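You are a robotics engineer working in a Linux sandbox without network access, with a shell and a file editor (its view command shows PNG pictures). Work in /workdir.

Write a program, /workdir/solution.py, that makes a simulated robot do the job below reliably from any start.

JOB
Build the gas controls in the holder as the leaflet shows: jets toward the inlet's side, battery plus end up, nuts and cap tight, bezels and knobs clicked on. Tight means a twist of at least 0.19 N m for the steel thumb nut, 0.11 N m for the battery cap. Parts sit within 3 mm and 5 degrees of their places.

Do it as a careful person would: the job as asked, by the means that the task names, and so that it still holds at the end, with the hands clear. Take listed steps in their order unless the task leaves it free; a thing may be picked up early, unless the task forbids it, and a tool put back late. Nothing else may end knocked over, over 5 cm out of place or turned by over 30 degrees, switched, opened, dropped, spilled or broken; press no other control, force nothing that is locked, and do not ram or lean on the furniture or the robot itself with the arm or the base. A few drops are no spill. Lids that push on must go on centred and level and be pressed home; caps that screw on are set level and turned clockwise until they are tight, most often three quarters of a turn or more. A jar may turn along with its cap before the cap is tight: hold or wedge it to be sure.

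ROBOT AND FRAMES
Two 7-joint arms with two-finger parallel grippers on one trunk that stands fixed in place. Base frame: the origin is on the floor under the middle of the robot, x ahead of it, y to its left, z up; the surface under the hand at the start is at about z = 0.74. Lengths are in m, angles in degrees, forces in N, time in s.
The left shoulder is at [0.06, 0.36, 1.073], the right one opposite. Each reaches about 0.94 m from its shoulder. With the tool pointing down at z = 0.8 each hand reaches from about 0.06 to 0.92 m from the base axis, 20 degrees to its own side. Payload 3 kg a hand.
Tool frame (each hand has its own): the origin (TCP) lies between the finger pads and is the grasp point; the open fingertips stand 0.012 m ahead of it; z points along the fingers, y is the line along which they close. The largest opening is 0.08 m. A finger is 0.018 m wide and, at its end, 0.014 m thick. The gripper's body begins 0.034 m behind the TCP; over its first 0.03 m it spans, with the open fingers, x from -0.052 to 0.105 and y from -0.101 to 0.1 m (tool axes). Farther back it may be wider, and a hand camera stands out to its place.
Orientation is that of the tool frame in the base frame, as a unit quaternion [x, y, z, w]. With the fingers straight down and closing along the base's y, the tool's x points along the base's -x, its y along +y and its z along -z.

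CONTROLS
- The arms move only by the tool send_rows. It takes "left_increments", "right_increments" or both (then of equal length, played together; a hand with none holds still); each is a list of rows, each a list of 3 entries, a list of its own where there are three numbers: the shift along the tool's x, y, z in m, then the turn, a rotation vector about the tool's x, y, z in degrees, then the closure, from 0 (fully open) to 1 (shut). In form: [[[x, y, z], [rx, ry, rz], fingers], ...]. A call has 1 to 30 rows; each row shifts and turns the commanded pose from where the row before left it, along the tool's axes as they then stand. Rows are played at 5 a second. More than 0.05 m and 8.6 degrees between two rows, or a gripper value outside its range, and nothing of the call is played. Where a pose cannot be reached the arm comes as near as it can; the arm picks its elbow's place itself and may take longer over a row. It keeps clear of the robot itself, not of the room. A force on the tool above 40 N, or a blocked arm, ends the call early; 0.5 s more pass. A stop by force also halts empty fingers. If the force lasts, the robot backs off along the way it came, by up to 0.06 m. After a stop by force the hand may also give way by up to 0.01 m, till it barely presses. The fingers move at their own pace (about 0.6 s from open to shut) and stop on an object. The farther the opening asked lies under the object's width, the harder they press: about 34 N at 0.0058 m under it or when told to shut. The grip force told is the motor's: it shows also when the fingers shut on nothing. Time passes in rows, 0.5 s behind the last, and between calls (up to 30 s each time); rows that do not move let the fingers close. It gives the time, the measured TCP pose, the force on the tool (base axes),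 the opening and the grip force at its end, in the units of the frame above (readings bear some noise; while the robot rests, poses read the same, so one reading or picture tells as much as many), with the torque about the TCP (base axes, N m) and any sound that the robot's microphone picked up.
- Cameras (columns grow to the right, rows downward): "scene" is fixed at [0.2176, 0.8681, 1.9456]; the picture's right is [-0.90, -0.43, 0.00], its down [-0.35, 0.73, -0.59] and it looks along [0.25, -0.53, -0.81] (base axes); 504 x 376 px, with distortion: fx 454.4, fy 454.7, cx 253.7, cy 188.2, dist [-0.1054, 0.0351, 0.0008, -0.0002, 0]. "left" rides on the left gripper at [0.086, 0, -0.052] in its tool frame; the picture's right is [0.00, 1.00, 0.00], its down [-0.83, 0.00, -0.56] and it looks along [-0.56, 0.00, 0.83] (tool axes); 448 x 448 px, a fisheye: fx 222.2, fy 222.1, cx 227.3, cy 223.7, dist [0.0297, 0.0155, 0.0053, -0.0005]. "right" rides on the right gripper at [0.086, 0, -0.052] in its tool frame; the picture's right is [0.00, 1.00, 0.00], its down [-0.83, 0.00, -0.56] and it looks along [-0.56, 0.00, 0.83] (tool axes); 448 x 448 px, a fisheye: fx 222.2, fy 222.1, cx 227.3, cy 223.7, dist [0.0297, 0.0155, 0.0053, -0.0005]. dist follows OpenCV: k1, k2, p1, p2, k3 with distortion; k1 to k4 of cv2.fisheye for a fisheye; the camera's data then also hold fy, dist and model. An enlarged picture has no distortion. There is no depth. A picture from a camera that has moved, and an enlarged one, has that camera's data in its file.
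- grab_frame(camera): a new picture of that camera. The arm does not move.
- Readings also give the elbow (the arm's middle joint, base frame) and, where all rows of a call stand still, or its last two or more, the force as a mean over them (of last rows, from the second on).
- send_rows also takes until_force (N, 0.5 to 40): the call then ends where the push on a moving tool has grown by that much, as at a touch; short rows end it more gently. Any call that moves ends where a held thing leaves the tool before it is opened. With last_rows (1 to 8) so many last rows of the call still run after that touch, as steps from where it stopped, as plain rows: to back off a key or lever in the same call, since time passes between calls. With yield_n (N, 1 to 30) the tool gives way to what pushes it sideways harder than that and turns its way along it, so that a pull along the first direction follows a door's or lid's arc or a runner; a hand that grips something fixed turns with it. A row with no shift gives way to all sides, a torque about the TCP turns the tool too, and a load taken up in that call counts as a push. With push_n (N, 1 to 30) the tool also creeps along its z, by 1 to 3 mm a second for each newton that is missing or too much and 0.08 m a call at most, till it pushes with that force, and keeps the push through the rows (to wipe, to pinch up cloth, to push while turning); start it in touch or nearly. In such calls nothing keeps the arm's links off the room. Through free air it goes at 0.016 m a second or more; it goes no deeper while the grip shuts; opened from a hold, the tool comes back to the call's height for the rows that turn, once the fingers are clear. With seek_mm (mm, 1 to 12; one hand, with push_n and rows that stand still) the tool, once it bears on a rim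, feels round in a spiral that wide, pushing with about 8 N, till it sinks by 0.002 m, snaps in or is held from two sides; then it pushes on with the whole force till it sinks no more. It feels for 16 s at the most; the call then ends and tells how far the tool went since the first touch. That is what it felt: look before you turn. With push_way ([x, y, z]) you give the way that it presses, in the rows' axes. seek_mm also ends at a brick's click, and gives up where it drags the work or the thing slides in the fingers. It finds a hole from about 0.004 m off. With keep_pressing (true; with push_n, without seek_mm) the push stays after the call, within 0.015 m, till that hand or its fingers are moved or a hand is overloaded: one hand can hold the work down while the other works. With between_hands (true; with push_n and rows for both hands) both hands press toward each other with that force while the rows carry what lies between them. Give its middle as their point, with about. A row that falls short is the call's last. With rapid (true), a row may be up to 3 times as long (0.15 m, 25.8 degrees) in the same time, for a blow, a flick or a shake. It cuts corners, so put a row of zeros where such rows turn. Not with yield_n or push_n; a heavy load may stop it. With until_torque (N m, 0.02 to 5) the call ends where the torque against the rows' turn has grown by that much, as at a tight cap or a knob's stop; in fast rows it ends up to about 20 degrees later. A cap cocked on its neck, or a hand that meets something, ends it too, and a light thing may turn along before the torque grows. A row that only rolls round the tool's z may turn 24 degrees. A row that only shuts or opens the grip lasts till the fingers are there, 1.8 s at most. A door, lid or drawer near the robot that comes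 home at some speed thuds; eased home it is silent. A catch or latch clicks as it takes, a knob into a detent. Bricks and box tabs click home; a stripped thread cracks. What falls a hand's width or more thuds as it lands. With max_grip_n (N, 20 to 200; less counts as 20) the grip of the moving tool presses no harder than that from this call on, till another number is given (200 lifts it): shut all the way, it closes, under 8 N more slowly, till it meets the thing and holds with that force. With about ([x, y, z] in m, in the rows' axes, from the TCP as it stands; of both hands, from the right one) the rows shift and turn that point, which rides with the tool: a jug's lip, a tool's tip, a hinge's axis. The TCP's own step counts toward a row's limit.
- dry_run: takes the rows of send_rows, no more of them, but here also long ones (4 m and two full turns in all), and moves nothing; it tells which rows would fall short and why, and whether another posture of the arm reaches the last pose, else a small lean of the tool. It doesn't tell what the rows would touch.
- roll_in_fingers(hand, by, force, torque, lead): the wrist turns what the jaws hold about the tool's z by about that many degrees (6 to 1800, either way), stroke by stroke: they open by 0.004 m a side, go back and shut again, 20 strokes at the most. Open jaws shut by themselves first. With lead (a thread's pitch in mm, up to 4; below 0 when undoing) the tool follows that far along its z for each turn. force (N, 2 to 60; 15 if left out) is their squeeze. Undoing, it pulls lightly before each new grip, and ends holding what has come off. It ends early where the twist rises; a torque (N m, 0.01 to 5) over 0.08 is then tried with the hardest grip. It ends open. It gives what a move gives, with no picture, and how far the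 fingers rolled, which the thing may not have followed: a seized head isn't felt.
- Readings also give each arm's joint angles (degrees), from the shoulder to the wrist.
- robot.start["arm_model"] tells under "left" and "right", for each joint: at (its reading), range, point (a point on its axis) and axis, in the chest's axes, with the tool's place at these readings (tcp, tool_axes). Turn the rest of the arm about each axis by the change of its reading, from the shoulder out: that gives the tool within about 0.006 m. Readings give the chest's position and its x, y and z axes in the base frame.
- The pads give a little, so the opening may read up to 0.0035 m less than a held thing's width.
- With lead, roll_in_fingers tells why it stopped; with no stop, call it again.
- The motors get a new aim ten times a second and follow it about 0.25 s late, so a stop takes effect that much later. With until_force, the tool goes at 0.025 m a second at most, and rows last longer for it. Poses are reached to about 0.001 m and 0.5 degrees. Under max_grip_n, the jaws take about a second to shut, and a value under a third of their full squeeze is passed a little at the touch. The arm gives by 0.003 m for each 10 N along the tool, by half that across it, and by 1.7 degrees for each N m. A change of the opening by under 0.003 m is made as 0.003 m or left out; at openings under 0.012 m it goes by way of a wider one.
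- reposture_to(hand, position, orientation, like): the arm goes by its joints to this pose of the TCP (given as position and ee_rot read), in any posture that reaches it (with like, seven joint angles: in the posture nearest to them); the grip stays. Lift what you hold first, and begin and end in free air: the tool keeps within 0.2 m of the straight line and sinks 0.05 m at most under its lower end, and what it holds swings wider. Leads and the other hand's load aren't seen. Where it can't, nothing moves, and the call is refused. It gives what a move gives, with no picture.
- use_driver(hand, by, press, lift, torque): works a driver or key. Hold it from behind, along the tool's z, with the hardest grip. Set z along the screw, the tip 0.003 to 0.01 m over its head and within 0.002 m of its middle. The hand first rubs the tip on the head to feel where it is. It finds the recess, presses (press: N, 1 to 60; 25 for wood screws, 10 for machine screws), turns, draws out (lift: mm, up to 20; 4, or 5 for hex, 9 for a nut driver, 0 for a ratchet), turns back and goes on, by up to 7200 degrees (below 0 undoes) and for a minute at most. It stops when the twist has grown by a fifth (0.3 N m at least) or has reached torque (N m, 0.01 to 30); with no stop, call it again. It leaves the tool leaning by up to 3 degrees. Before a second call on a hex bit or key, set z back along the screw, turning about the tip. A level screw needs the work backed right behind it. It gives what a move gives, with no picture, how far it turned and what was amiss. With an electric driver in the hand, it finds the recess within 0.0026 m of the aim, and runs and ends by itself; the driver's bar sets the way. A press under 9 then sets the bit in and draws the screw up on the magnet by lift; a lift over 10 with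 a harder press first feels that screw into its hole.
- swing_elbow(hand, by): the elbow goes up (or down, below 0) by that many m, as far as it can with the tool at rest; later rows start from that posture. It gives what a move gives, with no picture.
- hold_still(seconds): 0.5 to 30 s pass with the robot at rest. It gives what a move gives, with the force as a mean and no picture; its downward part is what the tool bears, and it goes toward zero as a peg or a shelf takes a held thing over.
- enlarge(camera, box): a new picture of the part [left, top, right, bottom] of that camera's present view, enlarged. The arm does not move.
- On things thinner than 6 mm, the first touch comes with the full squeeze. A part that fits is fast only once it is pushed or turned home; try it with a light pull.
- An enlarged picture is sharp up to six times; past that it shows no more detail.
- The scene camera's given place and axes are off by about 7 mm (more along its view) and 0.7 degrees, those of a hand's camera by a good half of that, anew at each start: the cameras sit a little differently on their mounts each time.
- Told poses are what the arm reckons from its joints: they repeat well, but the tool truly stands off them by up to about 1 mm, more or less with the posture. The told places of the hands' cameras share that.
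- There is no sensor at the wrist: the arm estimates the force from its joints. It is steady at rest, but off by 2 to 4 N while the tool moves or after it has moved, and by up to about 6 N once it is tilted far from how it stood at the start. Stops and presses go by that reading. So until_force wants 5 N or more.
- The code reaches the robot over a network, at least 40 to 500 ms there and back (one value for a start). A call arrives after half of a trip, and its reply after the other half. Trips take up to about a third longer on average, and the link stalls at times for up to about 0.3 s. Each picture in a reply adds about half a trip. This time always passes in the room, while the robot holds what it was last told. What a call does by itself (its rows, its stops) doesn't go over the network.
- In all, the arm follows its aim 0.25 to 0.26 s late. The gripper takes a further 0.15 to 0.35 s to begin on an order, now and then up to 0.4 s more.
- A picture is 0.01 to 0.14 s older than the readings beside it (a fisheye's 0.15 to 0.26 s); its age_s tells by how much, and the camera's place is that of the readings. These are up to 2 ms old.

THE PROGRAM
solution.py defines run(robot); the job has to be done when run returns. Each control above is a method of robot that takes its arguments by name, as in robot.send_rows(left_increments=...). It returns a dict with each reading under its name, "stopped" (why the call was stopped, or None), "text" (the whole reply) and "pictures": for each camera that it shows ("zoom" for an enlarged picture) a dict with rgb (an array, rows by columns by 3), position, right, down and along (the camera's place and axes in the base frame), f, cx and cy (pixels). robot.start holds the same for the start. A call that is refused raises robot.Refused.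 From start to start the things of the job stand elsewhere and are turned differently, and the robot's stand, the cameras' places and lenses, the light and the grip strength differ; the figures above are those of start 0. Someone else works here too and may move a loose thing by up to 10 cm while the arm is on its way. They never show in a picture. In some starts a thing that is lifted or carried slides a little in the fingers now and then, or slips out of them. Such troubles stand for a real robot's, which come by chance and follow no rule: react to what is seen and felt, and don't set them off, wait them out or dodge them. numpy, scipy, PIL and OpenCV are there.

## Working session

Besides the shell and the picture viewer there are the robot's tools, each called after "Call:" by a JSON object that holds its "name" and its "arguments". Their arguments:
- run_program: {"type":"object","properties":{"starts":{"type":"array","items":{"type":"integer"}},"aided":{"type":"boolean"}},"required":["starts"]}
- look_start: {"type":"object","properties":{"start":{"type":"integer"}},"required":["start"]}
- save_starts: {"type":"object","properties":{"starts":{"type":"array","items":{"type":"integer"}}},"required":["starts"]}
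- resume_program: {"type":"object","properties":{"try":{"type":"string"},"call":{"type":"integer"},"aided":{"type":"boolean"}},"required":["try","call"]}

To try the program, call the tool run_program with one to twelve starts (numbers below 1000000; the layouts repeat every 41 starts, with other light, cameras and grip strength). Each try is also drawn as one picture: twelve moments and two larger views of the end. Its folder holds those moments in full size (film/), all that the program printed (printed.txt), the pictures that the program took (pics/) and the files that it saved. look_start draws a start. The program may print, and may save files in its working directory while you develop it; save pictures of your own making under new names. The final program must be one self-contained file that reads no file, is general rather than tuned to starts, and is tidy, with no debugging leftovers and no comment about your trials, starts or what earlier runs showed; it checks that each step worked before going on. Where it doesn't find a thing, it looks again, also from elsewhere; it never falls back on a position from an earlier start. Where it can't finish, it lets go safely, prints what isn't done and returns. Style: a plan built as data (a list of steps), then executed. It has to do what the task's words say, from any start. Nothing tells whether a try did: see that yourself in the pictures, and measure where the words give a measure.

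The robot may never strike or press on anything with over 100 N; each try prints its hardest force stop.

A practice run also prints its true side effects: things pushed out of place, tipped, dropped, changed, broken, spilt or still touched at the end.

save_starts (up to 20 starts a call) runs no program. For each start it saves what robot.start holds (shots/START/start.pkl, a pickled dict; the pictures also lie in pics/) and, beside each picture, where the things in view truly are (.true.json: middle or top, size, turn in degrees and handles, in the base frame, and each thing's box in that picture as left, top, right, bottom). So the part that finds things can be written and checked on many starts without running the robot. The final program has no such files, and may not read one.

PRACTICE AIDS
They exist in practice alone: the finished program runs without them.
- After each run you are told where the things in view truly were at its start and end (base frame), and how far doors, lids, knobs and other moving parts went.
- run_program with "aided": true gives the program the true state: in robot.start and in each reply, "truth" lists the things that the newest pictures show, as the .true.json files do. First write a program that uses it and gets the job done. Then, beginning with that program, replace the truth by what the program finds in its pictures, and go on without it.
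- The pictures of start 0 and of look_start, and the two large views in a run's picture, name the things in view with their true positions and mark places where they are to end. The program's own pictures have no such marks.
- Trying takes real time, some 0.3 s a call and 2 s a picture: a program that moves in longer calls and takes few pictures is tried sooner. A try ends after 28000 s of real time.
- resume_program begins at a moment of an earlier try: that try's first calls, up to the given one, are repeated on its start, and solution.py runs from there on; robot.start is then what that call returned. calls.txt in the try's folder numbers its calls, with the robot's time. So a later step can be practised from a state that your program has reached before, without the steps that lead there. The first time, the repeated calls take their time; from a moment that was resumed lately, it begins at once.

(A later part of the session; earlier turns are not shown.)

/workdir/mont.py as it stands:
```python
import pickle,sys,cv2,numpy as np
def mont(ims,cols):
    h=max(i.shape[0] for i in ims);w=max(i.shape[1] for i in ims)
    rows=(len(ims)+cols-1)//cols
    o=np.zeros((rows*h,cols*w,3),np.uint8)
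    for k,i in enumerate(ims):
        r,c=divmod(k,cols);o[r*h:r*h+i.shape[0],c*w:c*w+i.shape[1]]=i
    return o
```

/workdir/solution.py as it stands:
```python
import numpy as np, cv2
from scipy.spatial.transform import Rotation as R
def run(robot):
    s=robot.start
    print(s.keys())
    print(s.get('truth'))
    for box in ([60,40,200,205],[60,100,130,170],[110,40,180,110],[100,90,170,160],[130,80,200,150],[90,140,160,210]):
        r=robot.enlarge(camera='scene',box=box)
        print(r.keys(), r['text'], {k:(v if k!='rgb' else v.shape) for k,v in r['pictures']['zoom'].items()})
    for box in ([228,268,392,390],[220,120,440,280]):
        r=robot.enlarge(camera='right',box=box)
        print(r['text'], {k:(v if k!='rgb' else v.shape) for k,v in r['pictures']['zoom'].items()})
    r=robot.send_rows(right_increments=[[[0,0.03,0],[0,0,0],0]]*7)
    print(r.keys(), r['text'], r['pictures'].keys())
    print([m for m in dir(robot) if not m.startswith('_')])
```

```bash
cd /workdir; ls -R runs/003_start0; cat runs/003_start0/calls.txt; head -c 3000 runs/003_start0/printed.txt; python3 -c "
from mont import *
import glob
f=sorted(glob.glob('runs/003_start0/pics/*zoom*.png'))
print(f)
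cv2.imwrite('v/a.png',mont([cv2.imread(x) for x in f],4))
"
```

```text
runs/003_start0:
calls.txt
film
film.png
pics
printed.txt
solution.py

runs/003_start0/film:
00_0s.png
01_0s.png
02_0s.png
03_0s.png
04_0s.png
05_0s.png
06_3s.png
07_3s.png
08_3s.png
09_3s.png
10_3s.png
11_3s.png

runs/003_start0/pics:
000_left.json
000_left.png
000_right.json
000_right.png
000_scene.json
000_scene.png
001_zoom.json
001_zoom.png
002_zoom.json
002_zoom.png
003_zoom.json
003_zoom.png
004_zoom.json
004_zoom.png
005_zoom.json
005_zoom.png
006_zoom.json
006_zoom.png
007_zoom.json
007_zoom.png
008_zoom.json
008_zoom.png
1 0.1 s enlarge
2 0.2 s enlarge
3 0.3 s enlarge
4 0.3 s enlarge
5 0.5 s enlarge
6 0.5 s enlarge
7 0.6 s enlarge
8 0.8 s enlarge
9 2.8 s send_rows
dict_keys(['stopped', 'text', 't', 'left_position', 'left_ee_rot', 'left_wrist_force', 'left_ft_torque', 'left_finger_gap', 'left_grasp_force', 'left_joint angles', 'left_elbow', 'right_position', 'right_ee_rot', 'right_wrist_force', 'right_ft_torque', 'right_finger_gap', 'right_grasp_force', 'right_joint angles', 'right_elbow', 'chest position', 'chest axes', 'truth', 'pictures', 'arm_model'])
[{'name': 'gas manifold', 'centre': [0.75, 0.1, 0.774], 'size': [0.344, 0.044, 0.068], 'yaw': -91.0, 'tilt': 0, 'foot_top_z': [0.74, 0.808]}, {'name': 'control strip', 'centre': [0.85, 0.124, 0.762], 'size': [0.356, 0.058, 0.045], 'yaw': -91.0, 'tilt': 0, 'foot_top_z': [0.74, 0.785]}, {'name': 'gas valve', 'centre': [0.582, 0.19, 0.779], 'size': [0.024, 0.053, 0.077], 'yaw': -75.0, 'tilt': 0, 'foot_top_z': [0.74, 0.817]}, {'name': 'gas valve', 'centre': [0.569, 0.381, 0.779], 'size': [0.024, 0.053, 0.077], 'yaw': -159.0, 'tilt': 0, 'foot_top_z': [0.74, 0.817]}, {'name': 'gas valve', 'centre': [0.841, 0.397, 0.779], 'size': [0.024, 0.053, 0.077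], 'yaw': -25.0, 'tilt': 0, 'foot_top_z': [0.74, 0.817]}, {'name': 'white spacer', 'centre': [0.748, 0.559, 0.758], 'size': [0.015, 0.014, 0.036], 'yaw': -175.0, 'tilt': 0, 'foot_top_z': [0.74, 0.776]}, {'name': 'white spacer', 'centre': [0.615, 0.399, 0.772], 'size': [0.015, 0.014, 0.036], 'yaw': 92.0, 'tilt': 0, 'foot_top_z': [0.754, 0.79]}, {'name': 'teal battery', 'centre': [0.474, -0.168, 0.765], 'size': [0.014, 0.014, 0.05], 'yaw': 164.0, 'tilt': 0, 'foot_top_z': [0.74, 0.79]}, {'name': 'black bezel', 'centre': [0.584, -0.202, 0.751], 'size': [0.048, 0.048, 0.014], 'yaw': 80.0, 'tilt': 20, 'foot_top_z': [0.734, 0.767]}, {'name': 'small silver knob', 'centre': [0.587, -0.406, 0.753], 'size': [0.038, 0.038, 0.027], 'yaw': -74.0, 'tilt': 0, 'foot_top_z': [0.74, 0.767]}, {'name': 'black bezel', 'centre': [0.626, -0.277, 0.761], 'size': [0.048, 0.048, 0.014], 'yaw': -7.0, 'tilt': 0, 'foot_top_z': [0.754, 0.768]}, {'name': 'small silver knob', 'centre': [0.695, -0.196, 0.767], 'size': [0.038, 0.038, 0.027], 'yaw': -172.0, 'tilt': 0, 'foot_top_z': [0.754, 0.781]}, {'name': 'black bezel', 'centre': [0.586, -0.062, 0.75], 'size': [0.048, 0.048, 0.014], 'yaw': 46.0, 'tilt': 14, 'foot_top_z': [0.735, 0.765]}, {'name': 'small silver knob', 'centre': [0.711, -0.37, 0.76], 'size': [0.038, 0.038, 0.027], 'yaw': 170.0, 'tilt': 25, 'foot_top_z': [0.738, 0.782]}, {'name': 'steel thumb nut', 'centre': [0.673, 0.557, 0.747], 'size': [0.025, 0.025, 0.015], 'yaw': 66.0, 'tilt': 0, 'foot_top_z': [0.74, 0.755]}, {'name': 'steel thumb nut', 'centre': [0.603, 0.562, 0.747], 'size': [0.025, 0.025, 0.015], 'yaw': 17.0, 'tilt': 0, 'foot_top_z': [0.74, 0.755]}]
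dict_keys(['stopped', 'text', '2.22 times; it has an f, cx and cy of its own', 'truth', 'pictures']) 2.22 times; it has an f, cx and cy of its own {'position': array([0.2176, 0.8681, 1.9456]), 'right': array([-0.9025, -0.4307,  0.    ]), 'down': array([-0.3493,  0.7319, -0.5851]), 'al['runs/003_start0/pics/001_zoom.png', 'runs/003_start0/pics/002_zoom.png', 'runs/003_start0/pics/003_zoom.png', 'runs/003_start0/pics/004_zoom.png', 'runs/003_start0/pics/005_zoom.png', 'runs/003_start0/pics/006_zoom.png', 'runs/003_start0/pics/007_zoom.png', 'runs/003_start0/pics/008_zoom.png']
```

View /workdir/v/a.png

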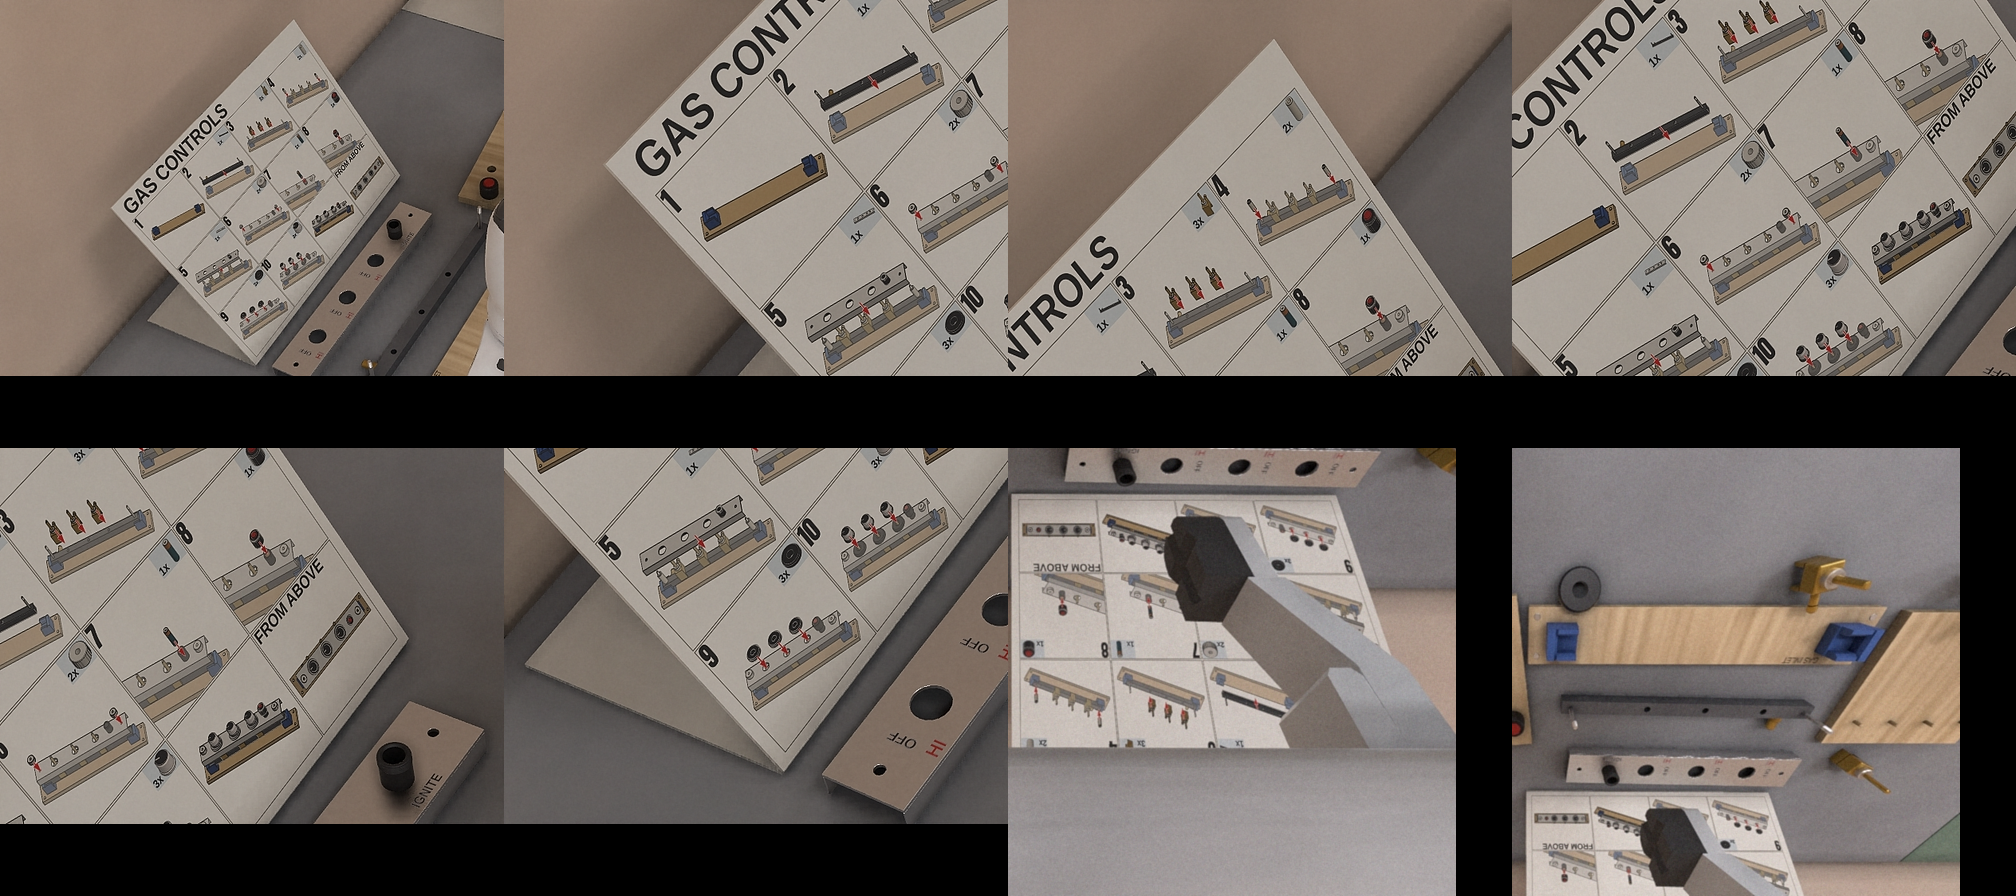

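View /workdir/runs/003_start0/film.png

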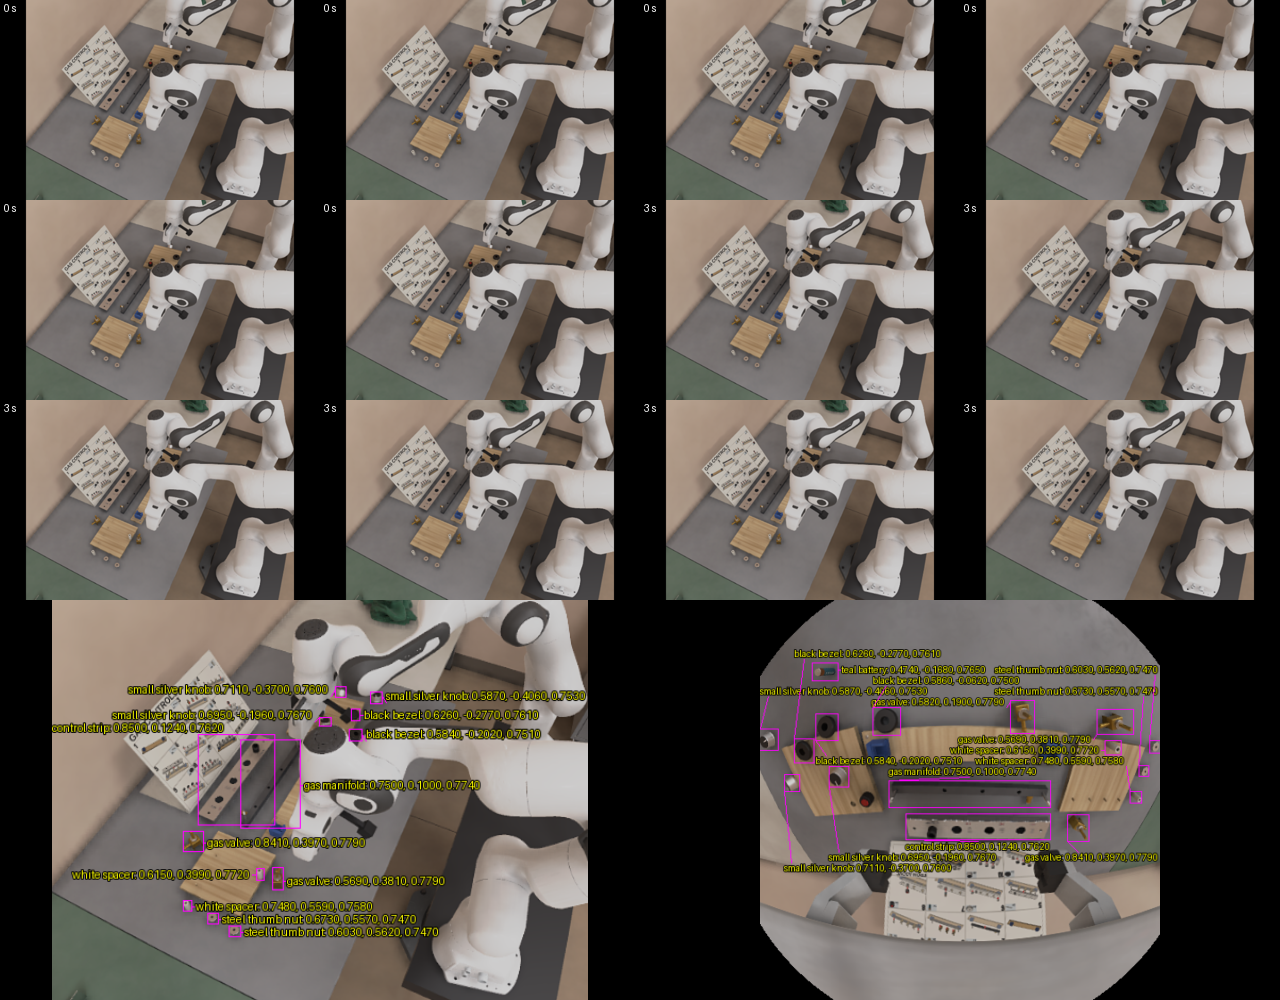

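```bash
mkdir -p /workdir/dev; cd /workdir; cat > dev/lib0.py <<'E'
import numpy as np, cv2, pickle, time
from scipy.spatial.transform import Rotation as Rot
DOWN=np.diag([-1.0,1.0,-1.0])
def rz(d): return Rot.from_euler('z',d,degrees=True).as_matrix()
def ry(d): return Rot.from_euler('y',d,degrees=True).as_matrix()
def rx(d): return Rot.from_euler('x',d,degrees=True).as_matrix()
class Bot:
    def __init__(s,robot):
        s.robot=robot; s.r=dict(robot.start); s.grip={h:1-min(1,s.r[h+'_finger_gap']/0.08) for h in('left','right')}
        s.shots=[]
    def upd(s,r):
        s.r.update(r); return r
    def pose(s,h):
        return np.array(s.r[h+'_position']),Rot.from_quat(s.r[h+'_ee_rot']).as_matrix()
    def rows(s,h,p,R,step=0.04,turn=8.0,grip=None):
        p0,R0=s.pose(h); g=s.grip[h] if grip is None else grip
        rv=Rot.from_matrix(R0.T@R).as_rotvec(degrees=True)
        n=int(max(1,np.ceil(np.linalg.norm(p-p0)/step),np.ceil(np.linalg.norm(rv)/turn)))
        out=[];Rc=R0
        for i in range(n):
            out.append([(Rc.T@(p-p0)/n).tolist(),(rv/n).tolist(),g]); Rc=Rc@Rot.from_rotvec(rv/n,degrees=True).as_matrix()
        return out
    def move(s,h,p,R=None,step=0.04,turn=8.0,grip=None,**kw):
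        p=np.array(p,float)
        if R is None: R=s.pose(h)[1]
        rows=s.rows(h,p,R,step,turn,grip)
        if grip is not None: s.grip[h]=grip
        for i in range(0,len(rows),30):
            r=s.upd(s.robot.send_rows(**{h+'_increments':rows[i:i+30]},**kw))
            if r['stopped']: print('STOP',r['stopped']); break
        q,Q=s.pose(h)
        print('move',h,np.round(p,4),'err mm',np.round((q-p)*1000,1),'deg',np.round(Rot.from_matrix(Q@R.T).as_rotvec(degrees=True),2),'F',r[h+'_wrist_force'],'gap',r[h+'_finger_gap'],'t',r['t'])
        return r
    def frame(s,h):
        r=s.robot.grab_frame(camera=h); s.shots.append(r['pictures'][h]); return r['pictures'][h]
    def zoom(s,h,box):
        r=s.robot.enlarge(camera=h,box=[float(b) for b in box]); s.shots.append(r['pictures']['zoom']); return r['pictures']['zoom']
    def campose(s,h):
        p,R=s.pose(h); st=s.robot.start
        if not hasattr(s,'mount'): s.mount={}
        return p+R@np.array([0.086,0,-0.052]), R@np.array([[0,1,0],[-0.826,0,-0.5636],[-0.5636,0,0.826]]).T
    def zoom_at(s,h,P,half):
        c,C=s.campose(h); d=C.T@(np.array(P)-c)
        th=np.arctan2(np.hypot(d[0],d[1]),d[2]); td=th*(1+0.0297*th**2+0.0155*th**4+0.0053*th**6)
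        u=d[:2]/np.hypot(d[0],d[1])*td*222.2+[227.3,223.7]
        w=222.2*half/np.linalg.norm(d)
        return s.zoom(h,[max(0,u[0]-w),max(0,u[1]-w),min(447,u[0]+w),min(447,u[1]+w)])
    def save(s,name='shots.pkl'):
        pickle.dump(s.shots,open(name,'wb'))
E
cat > dev/e1.py <<'E'
def run(robot):
    b=Bot(robot)
    b.move('right',[0.74,0.10,1.08],ry(-50)@DOWN)
    b.frame('right')
    for x in (130,195,260):
        for y in (60,120,180):
            b.zoom('right',[x-5,y-5,x+70,y+70])
    b.move('right',[0.62,0.0,1.0],DOWN)
    b.frame('right')
    for P,h in (([0.62,-0.05,0.76],0.05),([0.75,-0.04,0.77],0.05),([0.85,-0.02,0.77],0.05),([0.77,-0.15,0.77],0.04),([0.695,-0.196,0.767],0.04),([0.586,-0.062,0.75],0.04)):
        b.zoom_at('right',P,h)
    b.move('right',[0.55,-0.25,1.05],DOWN)
    b.move('left',[0.65,0.28,0.98],DOWN)
    b.frame('left')
    for P,h in (([0.64,0.27,0.76],0.05),([0.75,0.23,0.77],0.05),([0.85,0.25,0.77],0.05),([0.582,0.19,0.779],0.05),([0.569,0.381,0.779],0.05),([0.841,0.397,0.779],0.05),([0.615,0.399,0.772],0.03),([0.673,0.557,0.747],0.03),([0.78,0.42,0.76],0.07)):
        b.zoom_at('left',P,h)
    b.save()
E
cat dev/lib0.py dev/e1.py > solution.py
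```

```text
(no output)
```

Call:
{"name": "run_program", "arguments": {"starts": [0]}}

```text
start 0: the program ran to its end; ended at 11 s after 31 calls; force stops 0; side effects: none; picture: runs/004_start0/film.png
truly, at the start (base frame, m): gas manifold middle [0.75, 0.1, 0.774], turned -91.0 degrees; control strip middle [0.85, 0.124, 0.762], turned -91.0 degrees; gas valve middle [0.582, 0.19, 0.779], turned -75.0 degrees; gas valve middle [0.569, 0.381, 0.779], turned -159.0 degrees; gas valve middle [0.841, 0.397, 0.779], turned -25.0 degrees; white spacer middle [0.748, 0.559, 0.758], turned -175.0 degrees; white spacer middle [0.615, 0.399, 0.772], turned 92.0 degrees; teal battery middle [0.474, -0.168, 0.765], turned 164.0 degrees; black bezel middle [0.584, -0.202, 0.751], turned 80.0 degrees; small silver knob middle [0.587, -0.406, 0.753], turned -74.0 degrees; black bezel middle [0.626, -0.277, 0.761], turned -7.0 degrees; small silver knob middle [0.695, -0.196, 0.767], turned -172.0 degrees; black bezel middle [0.586, -0.062, 0.75], turned 46.0 degrees; small silver knob middle [0.711, -0.37, 0.76], turned 170.0 degrees; steel thumb nut middle [0.673, 0.557, 0.747], turned 66.0 degrees; steel thumb nut middle [0.603, 0.562, 0.747], turned 17.0 degrees
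truly, at the end (base frame, m): gas manifold middle [0.75, 0.1, 0.774], turned -91.0 degrees; control strip middle [0.85, 0.124, 0.762], turned -91.0 degrees; gas valve middle [0.582, 0.19, 0.779], turned -75.0 degrees; gas valve middle [0.569, 0.381, 0.779], turned -159.0 degrees; gas valve middle [0.841, 0.397, 0.779], turned -25.0 degrees; white spacer middle [0.748, 0.559, 0.758], turned -175.0 degrees; white spacer middle [0.615, 0.399, 0.772], turned 92.0 degrees; teal battery middle [0.474, -0.168, 0.765], turned 164.0 degrees; black bezel middle [0.584, -0.202, 0.751], turned 80.0 degrees; small silver knob middle [0.587, -0.406, 0.753], turned -74.0 degrees; black bezel middle [0.626, -0.277, 0.761], turned -7.0 degrees; small silver knob middle [0.695, -0.196, 0.767], turned -172.0 degrees; black bezel middle [0.586, -0.062, 0.75], turned 46.0 degrees; small silver knob middle [0.711, -0.37, 0.76], turned 170.0 degrees; steel thumb nut middle [0.673, 0.557, 0.747], turned 66.0 degrees; steel thumb nut middle [0.603, 0.562, 0.747], turned 17.0 degrees
move right [0.74 0.1  1.08] err mm [-0.1 -0.3  0.9] deg [ 0.1   0.31 -0.21] F [3.1, -3.5, 1.3] gap 0.08 t 2.0
move right [0.62 0.   1.  ] err mm [ 0.5 -0.4 -1.5] deg [-0.11 -0.46  0.34] F [1.2, -1.2, -0.4] gap 0.08 t 5.1
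move right [ 0.55 -0.25  1.05] err mm [-0.5 -0.2  0.6] deg [ 0.46  0.11 -0.34] F [-0.1, -0.5, -0.2] gap 0.08 t 7.7
move left [0.65 0.28 0.98] err mm [ 0.4 -0.1  0.8] deg [0.   0.11 0.  ] F [-0.9, 0.8, -3.2] gap 0.08 t 9.6
```

```bash
cd /workdir; ls runs/004_start0 . ; cat > mm.py <<'E'
import sys,glob,cv2
from mont import *
d=sys.argv[1]; a,b=int(sys.argv[2]),int(sys.argv[3]); cols=int(sys.argv[4]) if len(sys.argv)>4 else 4
out=sys.argv[5] if len(sys.argv)>5 else 'v/a.png'
if not d.startswith('runs'): d=glob.glob(f'runs/{int(d):03d}_*')[0]
f=[x for x in sorted(glob.glob(d+'/pics/*.png'),key=lambda x:int(x.split('/')[-1].split('_')[0])) if a<=int(x.split('/')[-1].split('_')[0])<=b]
ims=[]
for x in f:
    im=cv2.imread(x); cv2.putText(im,x.split('/')[-1][:-4],(3,14),0,0.5,(0,255,255),1); ims.append(im)
print(len(f))
cv2.imwrite(out,mont(ims,cols))
E
python3 mm.py 4 1 11 4; python3 mm.py 4 12 40 4 v/b.png
```

```text
.:
dev
mont.py
pics
runs
shots
solution.py
start0
stats.py
v

runs/004_start0:
calls.txt
film
film.png
pics
printed.txt
shots.pkl
solution.py
10
17
```

View /workdir/v/a.png

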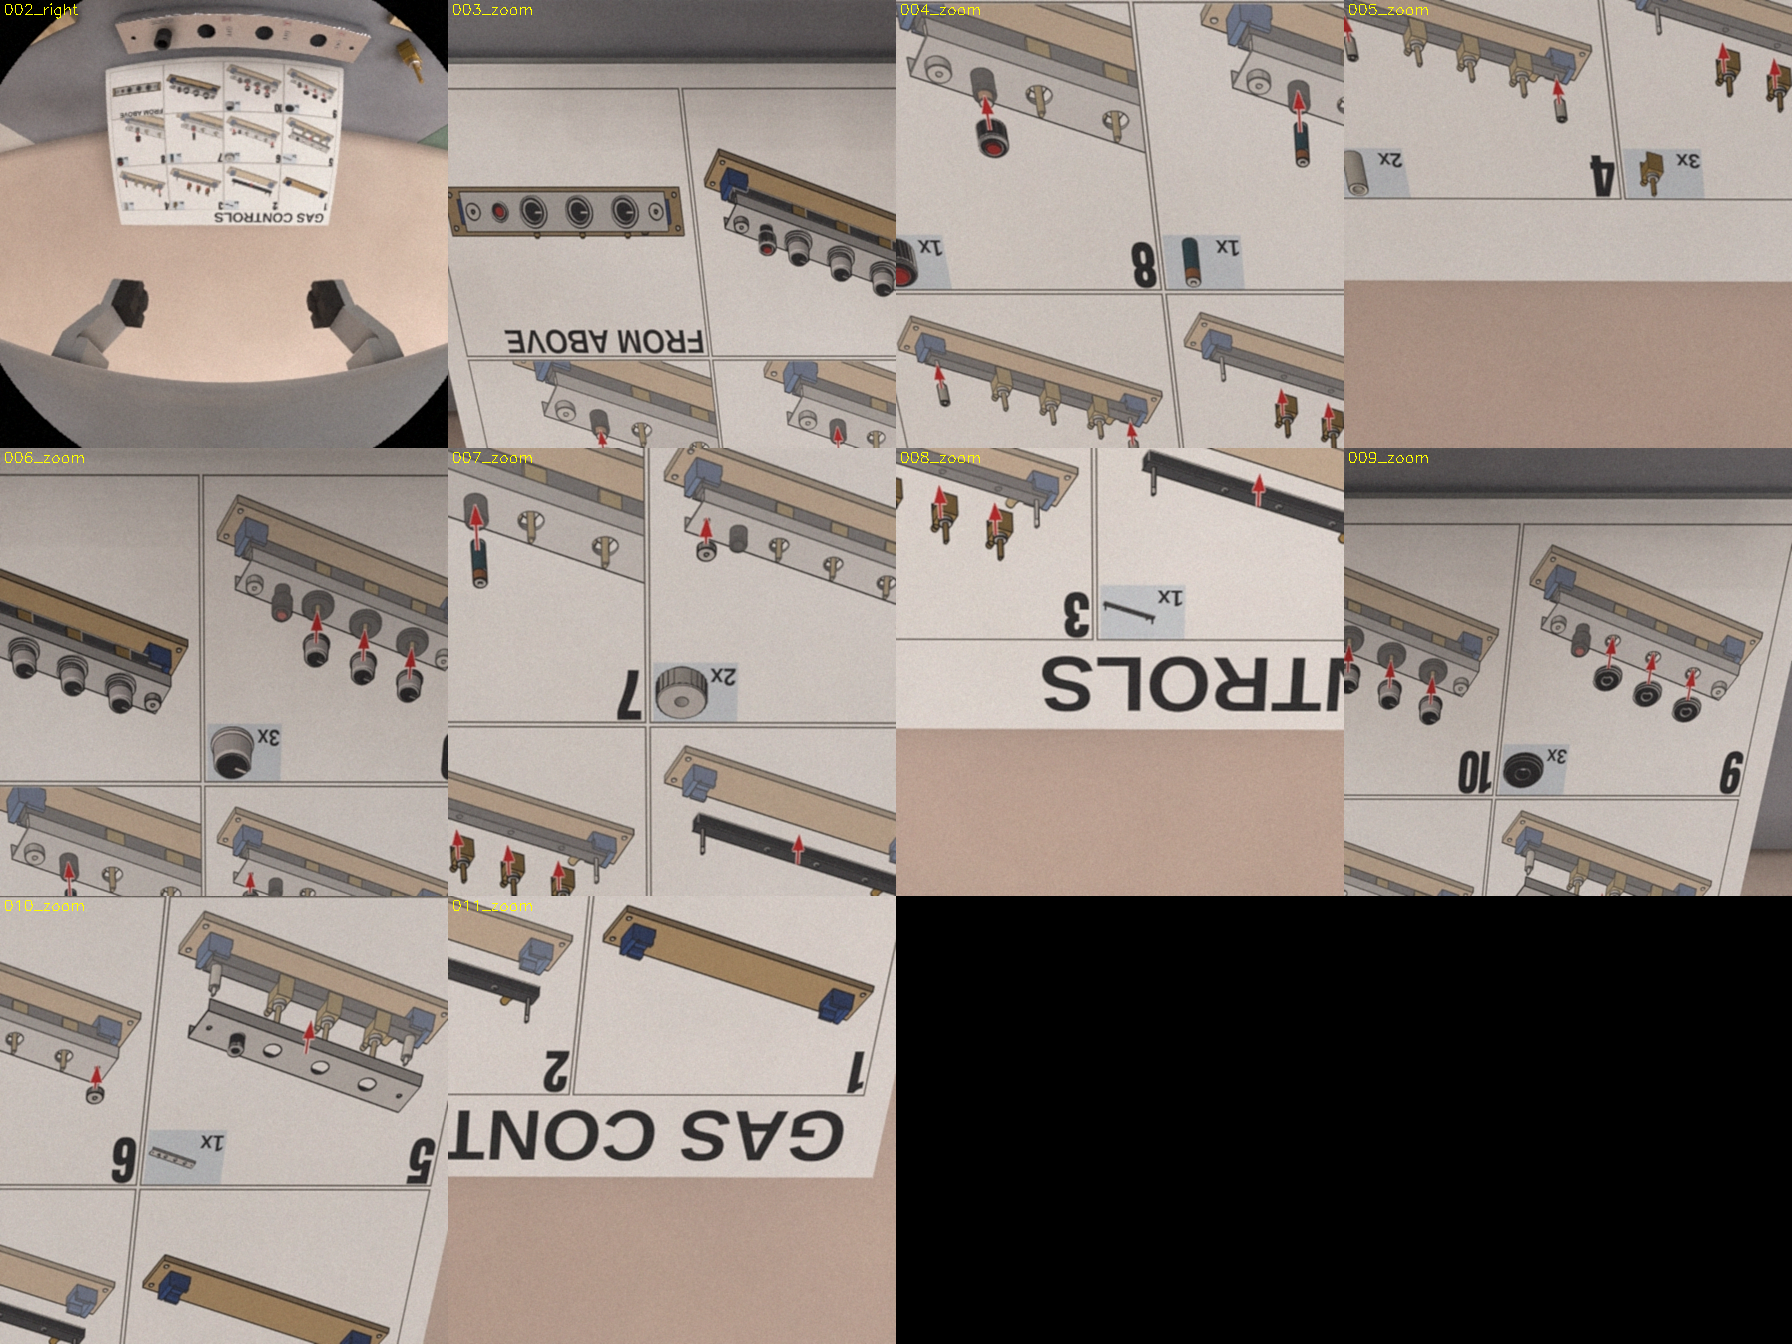

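View /workdir/v/b.png

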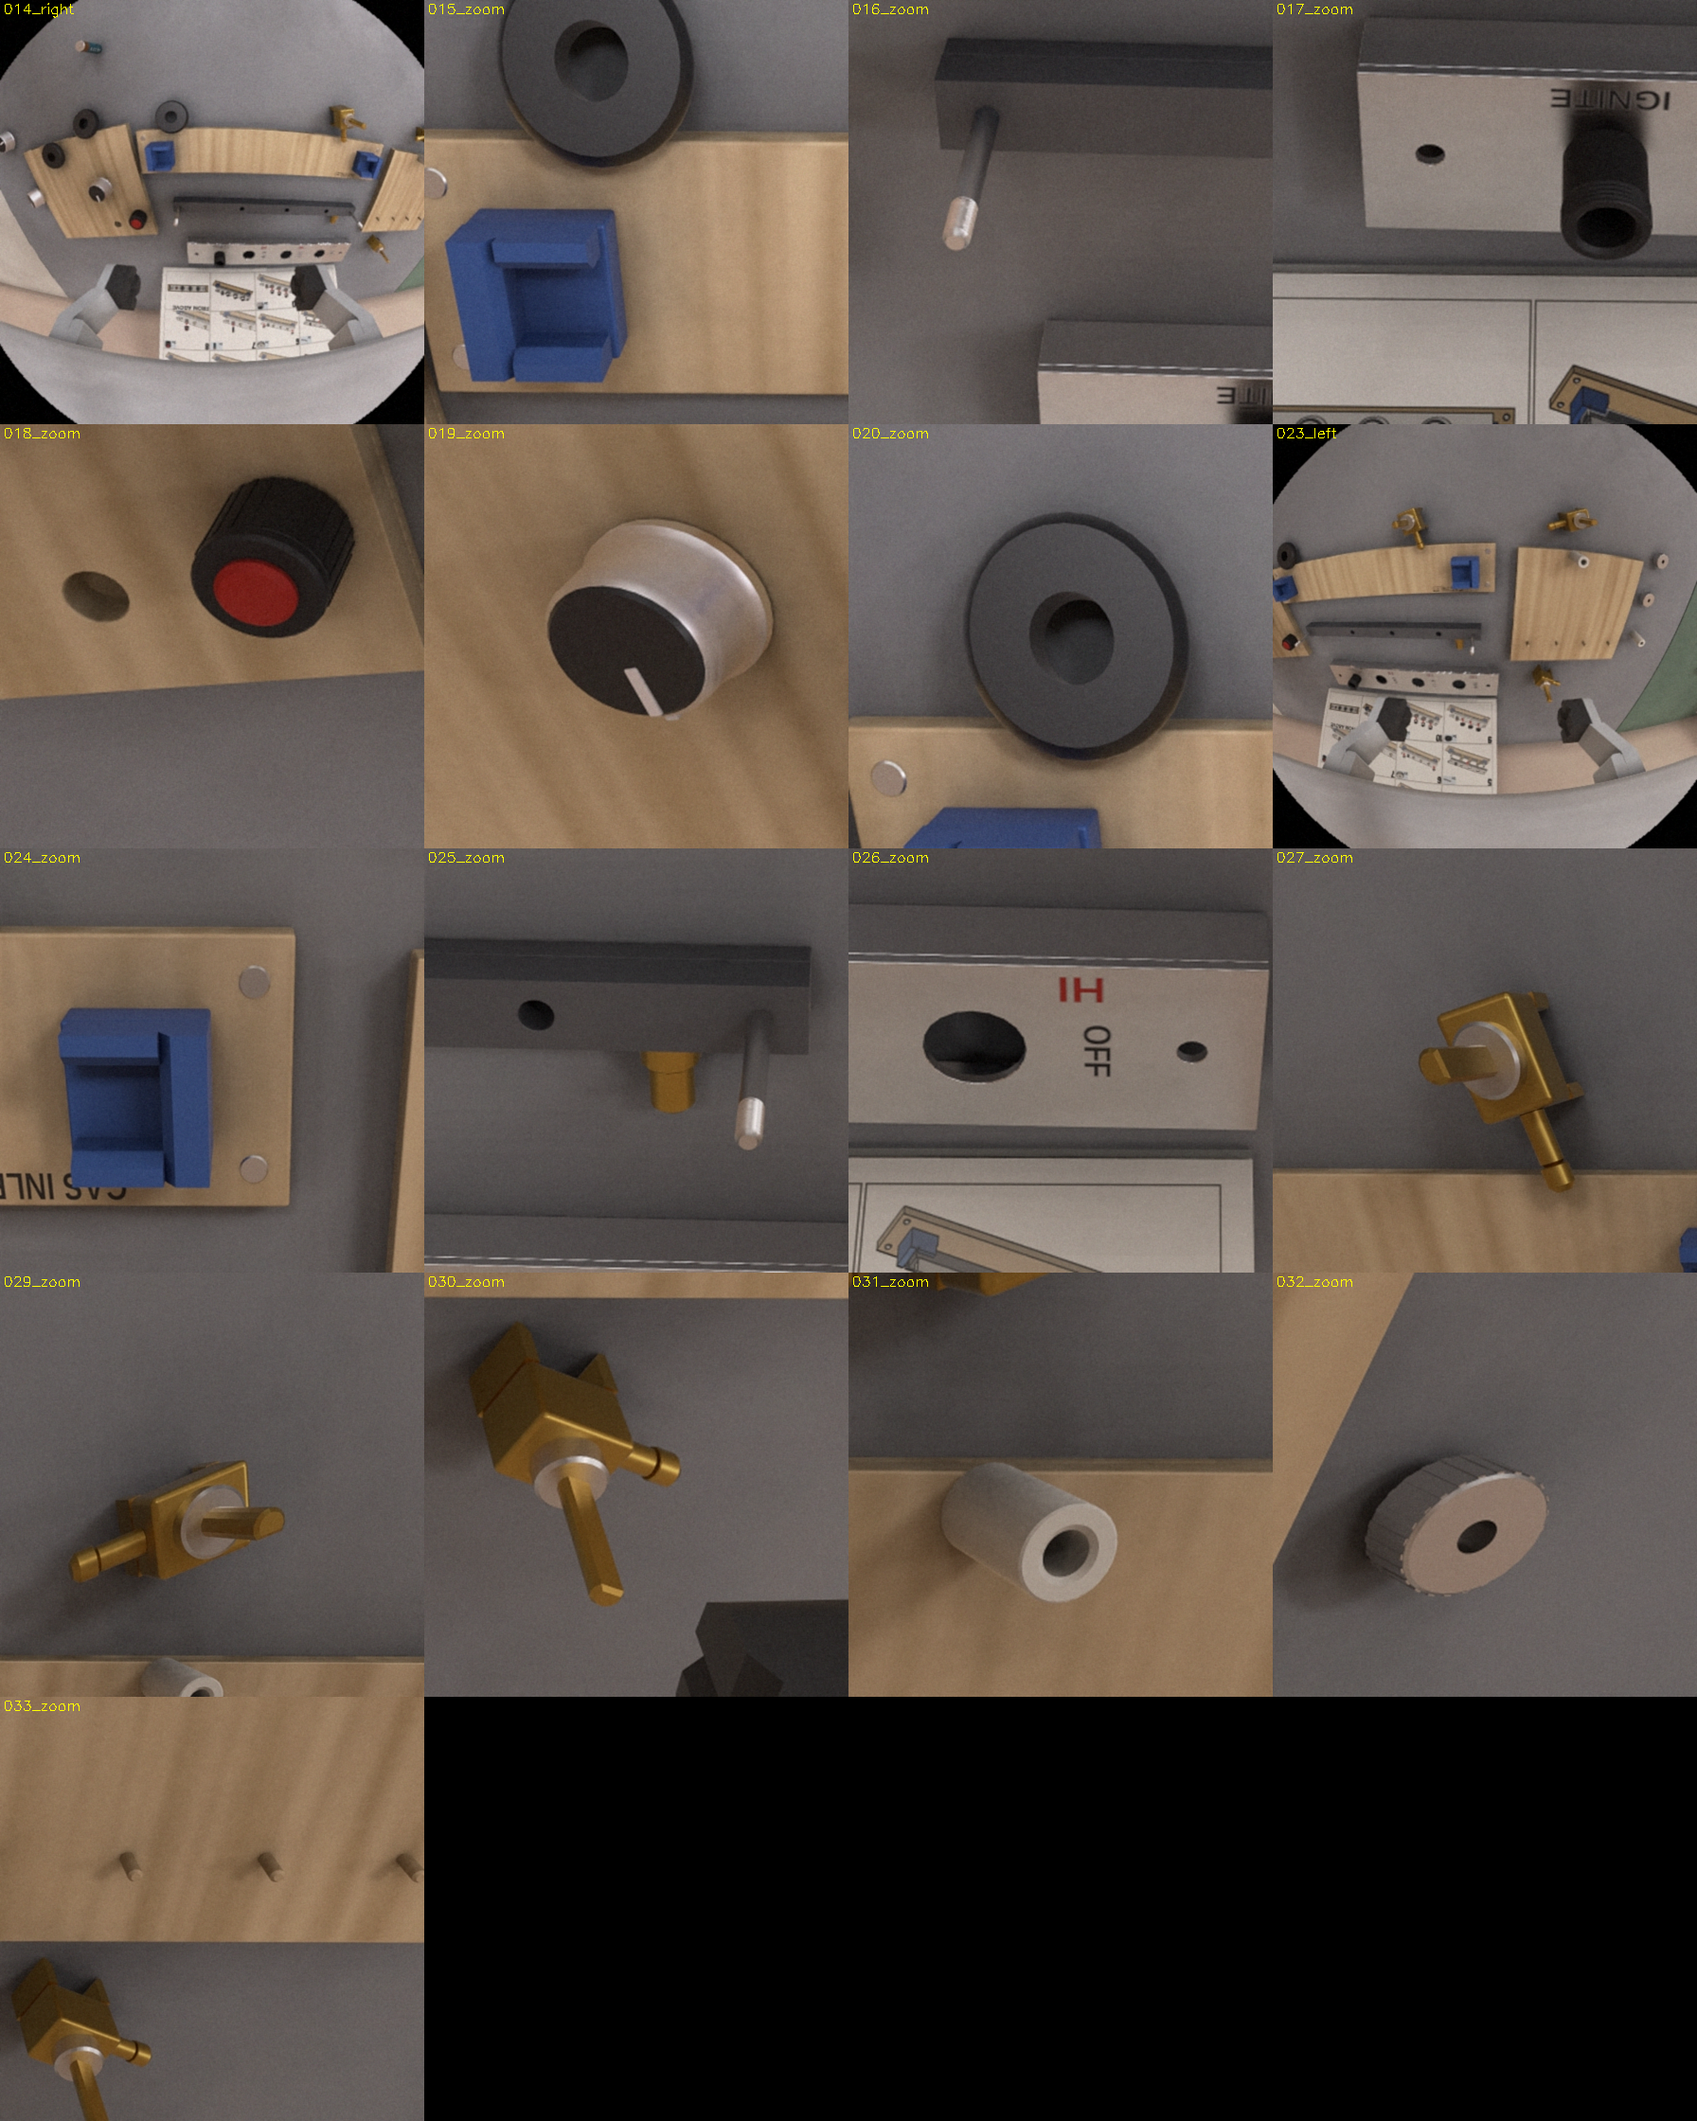

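```bash
cd /workdir; cat > truth.py <<'E'
import json,pickle,numpy as np
def truth(i):
    seen={}
    for c in ['scene','right','left']:
        for t in json.load(open(f'/workdir/shots/{i}/pics/000_{c}.true.json'))['things']:
            seen[(t['name'],tuple(t['centre']))]=t
    return list(seen.values())
def start(i): return pickle.load(open(f'/workdir/shots/{i}/start.pkl','rb'))
E
python3 - <<'E'
from truth import *
for i in range(30):
    T=truth(i); s=start(i)
    m=[t for t in T if 'manifold' in t['name']][0]; st=[t for t in T if 'strip' in t['name']][0]
    far=[]
    for t in T:
        c=t['centre']; d=min(np.hypot(c[0]-0.06,c[1]-0.36),np.hypot(c[0]-0.06,c[1]+0.36))
        if d>0.785: far.append(f"{t['name'].split()[-1]}{'/'+str(t['tilt']) if t['tilt'] else ''}:{d:.3f}")
    print(i,'M',m['centre'][:2],m['yaw'],'S',st['centre'][:2],st['yaw'],'L',np.round(s['left_position'],2),'R',np.round(s['right_position'],2),' '.join(far))
print(set((tuple(start(i)['left_ee_rot']),tuple(start(i)['right_ee_rot']),tuple(start(i)['chest position'])) for i in range(30)))
print([ (start(i)['pictures']['left']['f'],start(i)['pictures']['right']['f']) for i in range(8)])
E
```

```text
0 M [0.75, 0.1] -91.0 S [0.85, 0.124] -91.0 L [0.44 0.38 1.09] R [ 0.6  -0.12  1.06] strip:0.824
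1 M [0.803, 0.062] -91.0 S [0.89, 0.069] -95.0 L [0.45 0.27 1.05] R [ 0.68 -0.12  1.01] manifold:0.801 strip:0.880 valve:0.828 valve:0.803 knob:0.789 bezel:0.856
2 M [0.644, 0.054] -92.0 S [0.753, 0.019] -91.0 L [0.51 0.35 1.04] R [ 0.64 -0.24  1.01] 
3 M [0.653, 0.007] -91.0 S [0.755, 0.017] -89.0 L [0.54 0.2  1.09] R [ 0.49 -0.28  1.06] 
4 M [0.7, 0.182] -88.0 S [0.791, 0.129] -92.0 L [0.47 0.4  1.05] R [ 0.55 -0.01  1.08] 
5 M [0.752, -0.002] -90.0 S [0.824, -0.013] -90.0 L [0.52 0.22 1.05] R [ 0.52 -0.2   1.06] strip:0.839 spacer:0.805 bezel:0.803
6 M [0.737, 0.029] -96.0 S [0.835, 0.061] -93.0 L [0.59 0.37 1.08] R [ 0.66 -0.17  1.06] strip:0.831
7 M [0.628, 0.174] -86.0 S [0.724, 0.137] -90.0 L [0.46 0.48 1.04] R [0.57 0.02 1.02] 
8 M [0.74, 0.007] -95.0 S [0.83, 0.018] 90.0 L [0.48 0.29 1.03] R [ 0.66 -0.15  1.02] strip:0.843 knob:0.804
9 M [0.622, 0.113] -92.0 S [0.747, 0.144] -92.0 L [0.42 0.36 1.  ] R [ 0.62 -0.04  1.05] 
10 M [0.691, 0.045] -86.0 S [0.794, 0.019] -93.0 L [0.49 0.26 1.05] R [ 0.52 -0.1   1.1 ] strip:0.809
11 M [0.635, 0.089] -89.0 S [0.736, 0.128] -88.0 L [0.48 0.34 1.05] R [ 0.48 -0.04  1.04] 
12 M [0.655, 0.06] -91.0 S [0.752, 0.083] -90.0 L [0.51 0.39 1.08] R [ 0.68 -0.16  1.06] 
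13 M [0.623, 0.07] -93.0 S [0.735, 0.035] -92.0 L [0.61 0.27 1.03] R [ 0.52 -0.18  1.1 ] 
14 M [0.704, -0.052] -90.0 S [0.776, -0.013] -91.0 L [0.6  0.2  1.04] R [ 0.57 -0.31  1.09] strip:0.796 battery:0.838
15 M [0.422, 0.069] 103.0 S [0.778, 0.04] -87.0 L [0.51 0.42 1.  ] R [ 0.67 -0.14  1.09] strip:0.786 knob:0.792
16 M [0.751, 0.073] -89.0 S [0.836, 0.063] -89.0 L [0.54 0.34 1.04] R [ 0.65 -0.15  1.1 ] strip:0.831 valve/90:0.821 spacer:0.787 battery:0.797 knob/90:0.796 knob:0.857
17 M [0.717, -0.077] -89.0 S [0.852, -0.037] -89.0 L [0.62 0.11 1.06] R [ 0.46 -0.33  1.04] strip:0.855 valve:0.792 spacer:0.795 battery:0.821
18 M [0.423, 0.263] 111.0 S [0.794, 0.134] -88.0 L [0.47 0.3  1.01] R [ 0.58 -0.12  1.04] bezel:0.806
19 M [0.644, -0.076] -95.0 S [0.741, -0.077] -90.0 L [0.51 0.13 1.  ] R [ 0.56 -0.3   1.06] 
20 M [0.734, 0.078] -94.0 S [0.837, 0.089] -88.0 L [0.47 0.31 1.03] R [ 0.51 -0.13  1.08] strip:0.823 valve:0.799 knob:0.830 nut:0.786
21 M [0.621, 0.113] -96.0 S [0.732, 0.069] -87.0 L [0.47 0.27 1.  ] R [ 0.52 -0.16  1.04] 
22 M [0.65, -0.058] -89.0 S [0.747, -0.048] -93.0 L [0.57 0.21 1.01] R [ 0.63 -0.2   1.02] 
23 M [0.632, -0.067] -96.0 S [0.719, -0.045] -91.0 L [0.64 0.22 1.04] R [ 0.51 -0.28  1.  ] 
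24 M [0.695, -0.06] 89.0 S [0.779, -0.071] -92.0 L [0.61 0.32 1.01] R [ 0.56 -0.26  1.07] 
25 M [0.79, -0.013] -93.0 S [0.892, -0.017] -94.0 L [0.54 0.16 1.07] R [ 0.58 -0.24  1.1 ] manifold:0.808 strip:0.900 spacer:0.818 bezel/19:0.816 bezel:0.846
26 M [0.691, -0.013] -90.0 S [0.778, -0.015] -93.0 L [0.64 0.27 1.  ] R [ 0.55 -0.19  1.05] strip:0.797 nut:0.793
27 M [0.535, 0.16] 99.0 S [0.876, 0.053] -88.0 L [0.5  0.39 1.02] R [ 0.66 -0.18  1.04] strip:0.872 valve:0.878 knob:0.793 knob:0.874
28 M [0.79, 0.075] -93.0 S [0.885, 0.049] -95.0 L [0.49 0.27 1.  ] R [ 0.6  -0.13  1.03] strip:0.882 spacer:0.802 battery:0.890 knob/29:0.825
29 M [0.683, -0.018] -85.0 S [0.791, -0.004] -85.0 L [0.61 0.19 1.  ] R [ 0.47 -0.25  1.01] strip:0.813
{((0.0, 1.0, 0.0, 0.0), (0.0, 1.0, 0.0, 0.0), (0.0001, -0.0, 1.073)), ((0.0, 1.0, 0.0, 0.0), (0.0, 1.0, 0.0, 0.0), (-0.0001, 0.0, 1.073)), ((0.001, 1.0, 0.0, 0.001), (0.0, 1.0, 0.0, 0.0), (0.0002, -0.0001, 1.0731)), ((0.0, 1.0, 0.0, 0.0), (0.0, 1.0, 0.001, 0.001), (0.0001, 0.0001, 1.0728)), ((0.001, 1.0, 0.0, -0.001), (0.001, 1.0, 0.0, -0.001), (0.0001, -0.0001, 1.073)), ((0.0, 1.0, 0.0, 0.001), (0.0, 1.0, 0.0, 0.0), (-0.0, -0.0001, 1.0729)), ((0.0, 1.0, 0.0, 0.0), (0.001, 1.0, 0.0, 0.0), (0.0001, 0.0002, 1.0729)), ((0.0, 1.0, 0.0, 0.0), (0.0, 1.0, 0.0, 0.0), (0.0, -0.0001, 1.0731)), ((-0.002, 1.0, 0.001, 0.001), (0.0, 1.0, 0.0, 0.0), (0.0, -0.0001, 1.073)), ((0.0, 1.0, 0.001, -0.001), (0.003, 1.0, 0.002, 0.0), (0.0, 0.0, 1.073)), ((0.0, 1.0, 0.0, 0.001), (0.0, 1.0, 0.0, 0.0), (0.0001, 0.0, 1.073)), ((0.0, 1.0, 0.0, 0.0), (-0.001, 1.0, -0.002, 0.0), (0.0002, -0.0, 1.0729)), ((0.0, 1.0, 0.0, 0.0), (0.0, 1.0, 0.0, 0.0), (0.0, 0.0001, 1.073)), ((0.0, 1.0, 0.0, 0.0), (0.0, 1.0, 0.0, 0.001), (-0.0, 0.0002, 1.073)), ((0.0, 1.0, 0.0, 0.0), (0.001, 1.0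, 0.001, 0.0), (0.0001, 0.0, 1.073)), ((0.0, 1.0, 0.0, 0.0), (0.0, 1.0, 0.0, -0.001), (-0.0001, 0.0, 1.073)), ((0.001, 1.0, 0.0, 0.0), (0.0, 1.0, 0.0, 0.0), (-0.0001, 0.0, 1.073)), ((0.0, 1.0, 0.0, 0.0), (0.0, 1.0, 0.0, 0.0), (0.0001, -0.0001, 1.0729)), ((0.0, 1.0, 0.0, 0.0), (0.001, 1.0, 0.0, 0.0), (0.0001, -0.0001, 1.0731)), ((0.001, 1.0, 0.002, 0.0), (-0.001, 1.0, 0.0, 0.0), (0.0001, -0.0, 1.0729)), ((0.001, 1.0, 0.0, 0.001), (0.0, 1.0, 0.0, 0.0), (0.0, 0.0, 1.0732)), ((0.0, 1.0, 0.0, 0.0), (0.0, 1.0, 0.0, 0.0), (0.0001, -0.0001, 1.0731)), ((0.0, 1.0, 0.0, 0.0), (-0.001, 1.0, 0.0, 0.0), (-0.0, 0.0001, 1.0731)), ((0.0, 1.0, 0.0, 0.0), (0.0, 1.0, 0.0, 0.0), (0.0001, -0.0, 1.0729)), ((0.0, 1.0, 0.0, 0.0), (0.0, 1.0, 0.0, 0.0), (-0.0002, -0.0, 1.073)), ((0.0, 1.0, 0.0, 0.0), (0.0, 1.0, 0.0, 0.0), (-0.0001, -0.0, 1.0731)), ((0.0, 1.0, 0.0, 0.0), (0.002, 1.0, 0.003, 0.001), (-0.0, -0.0, 1.0729)), ((0.0, 1.0, 0.0, 0.0), (0.0, 1.0, 0.001, 0.0), (-0.0, 0.0002, 1.0732)), ((0.0, 1.0, 0.0, 0.0), (0.0, 1.0, 0.0, 0.0), (-0.0001, 0.0, 1.0729)), ((0.0, 1.0, 0.0, -0.001), (-0.003, 1.0, 0.0, 0.0), (-0.0, -0.0001, 1.0728))}
[(222.2, 222.2), (222.2, 222.2), (222.2, 222.2), (222.2, 222.2), (222.2, 222.2), (222.2, 222.2), (222.2, 222.2), (222.2, 222.2)]
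```

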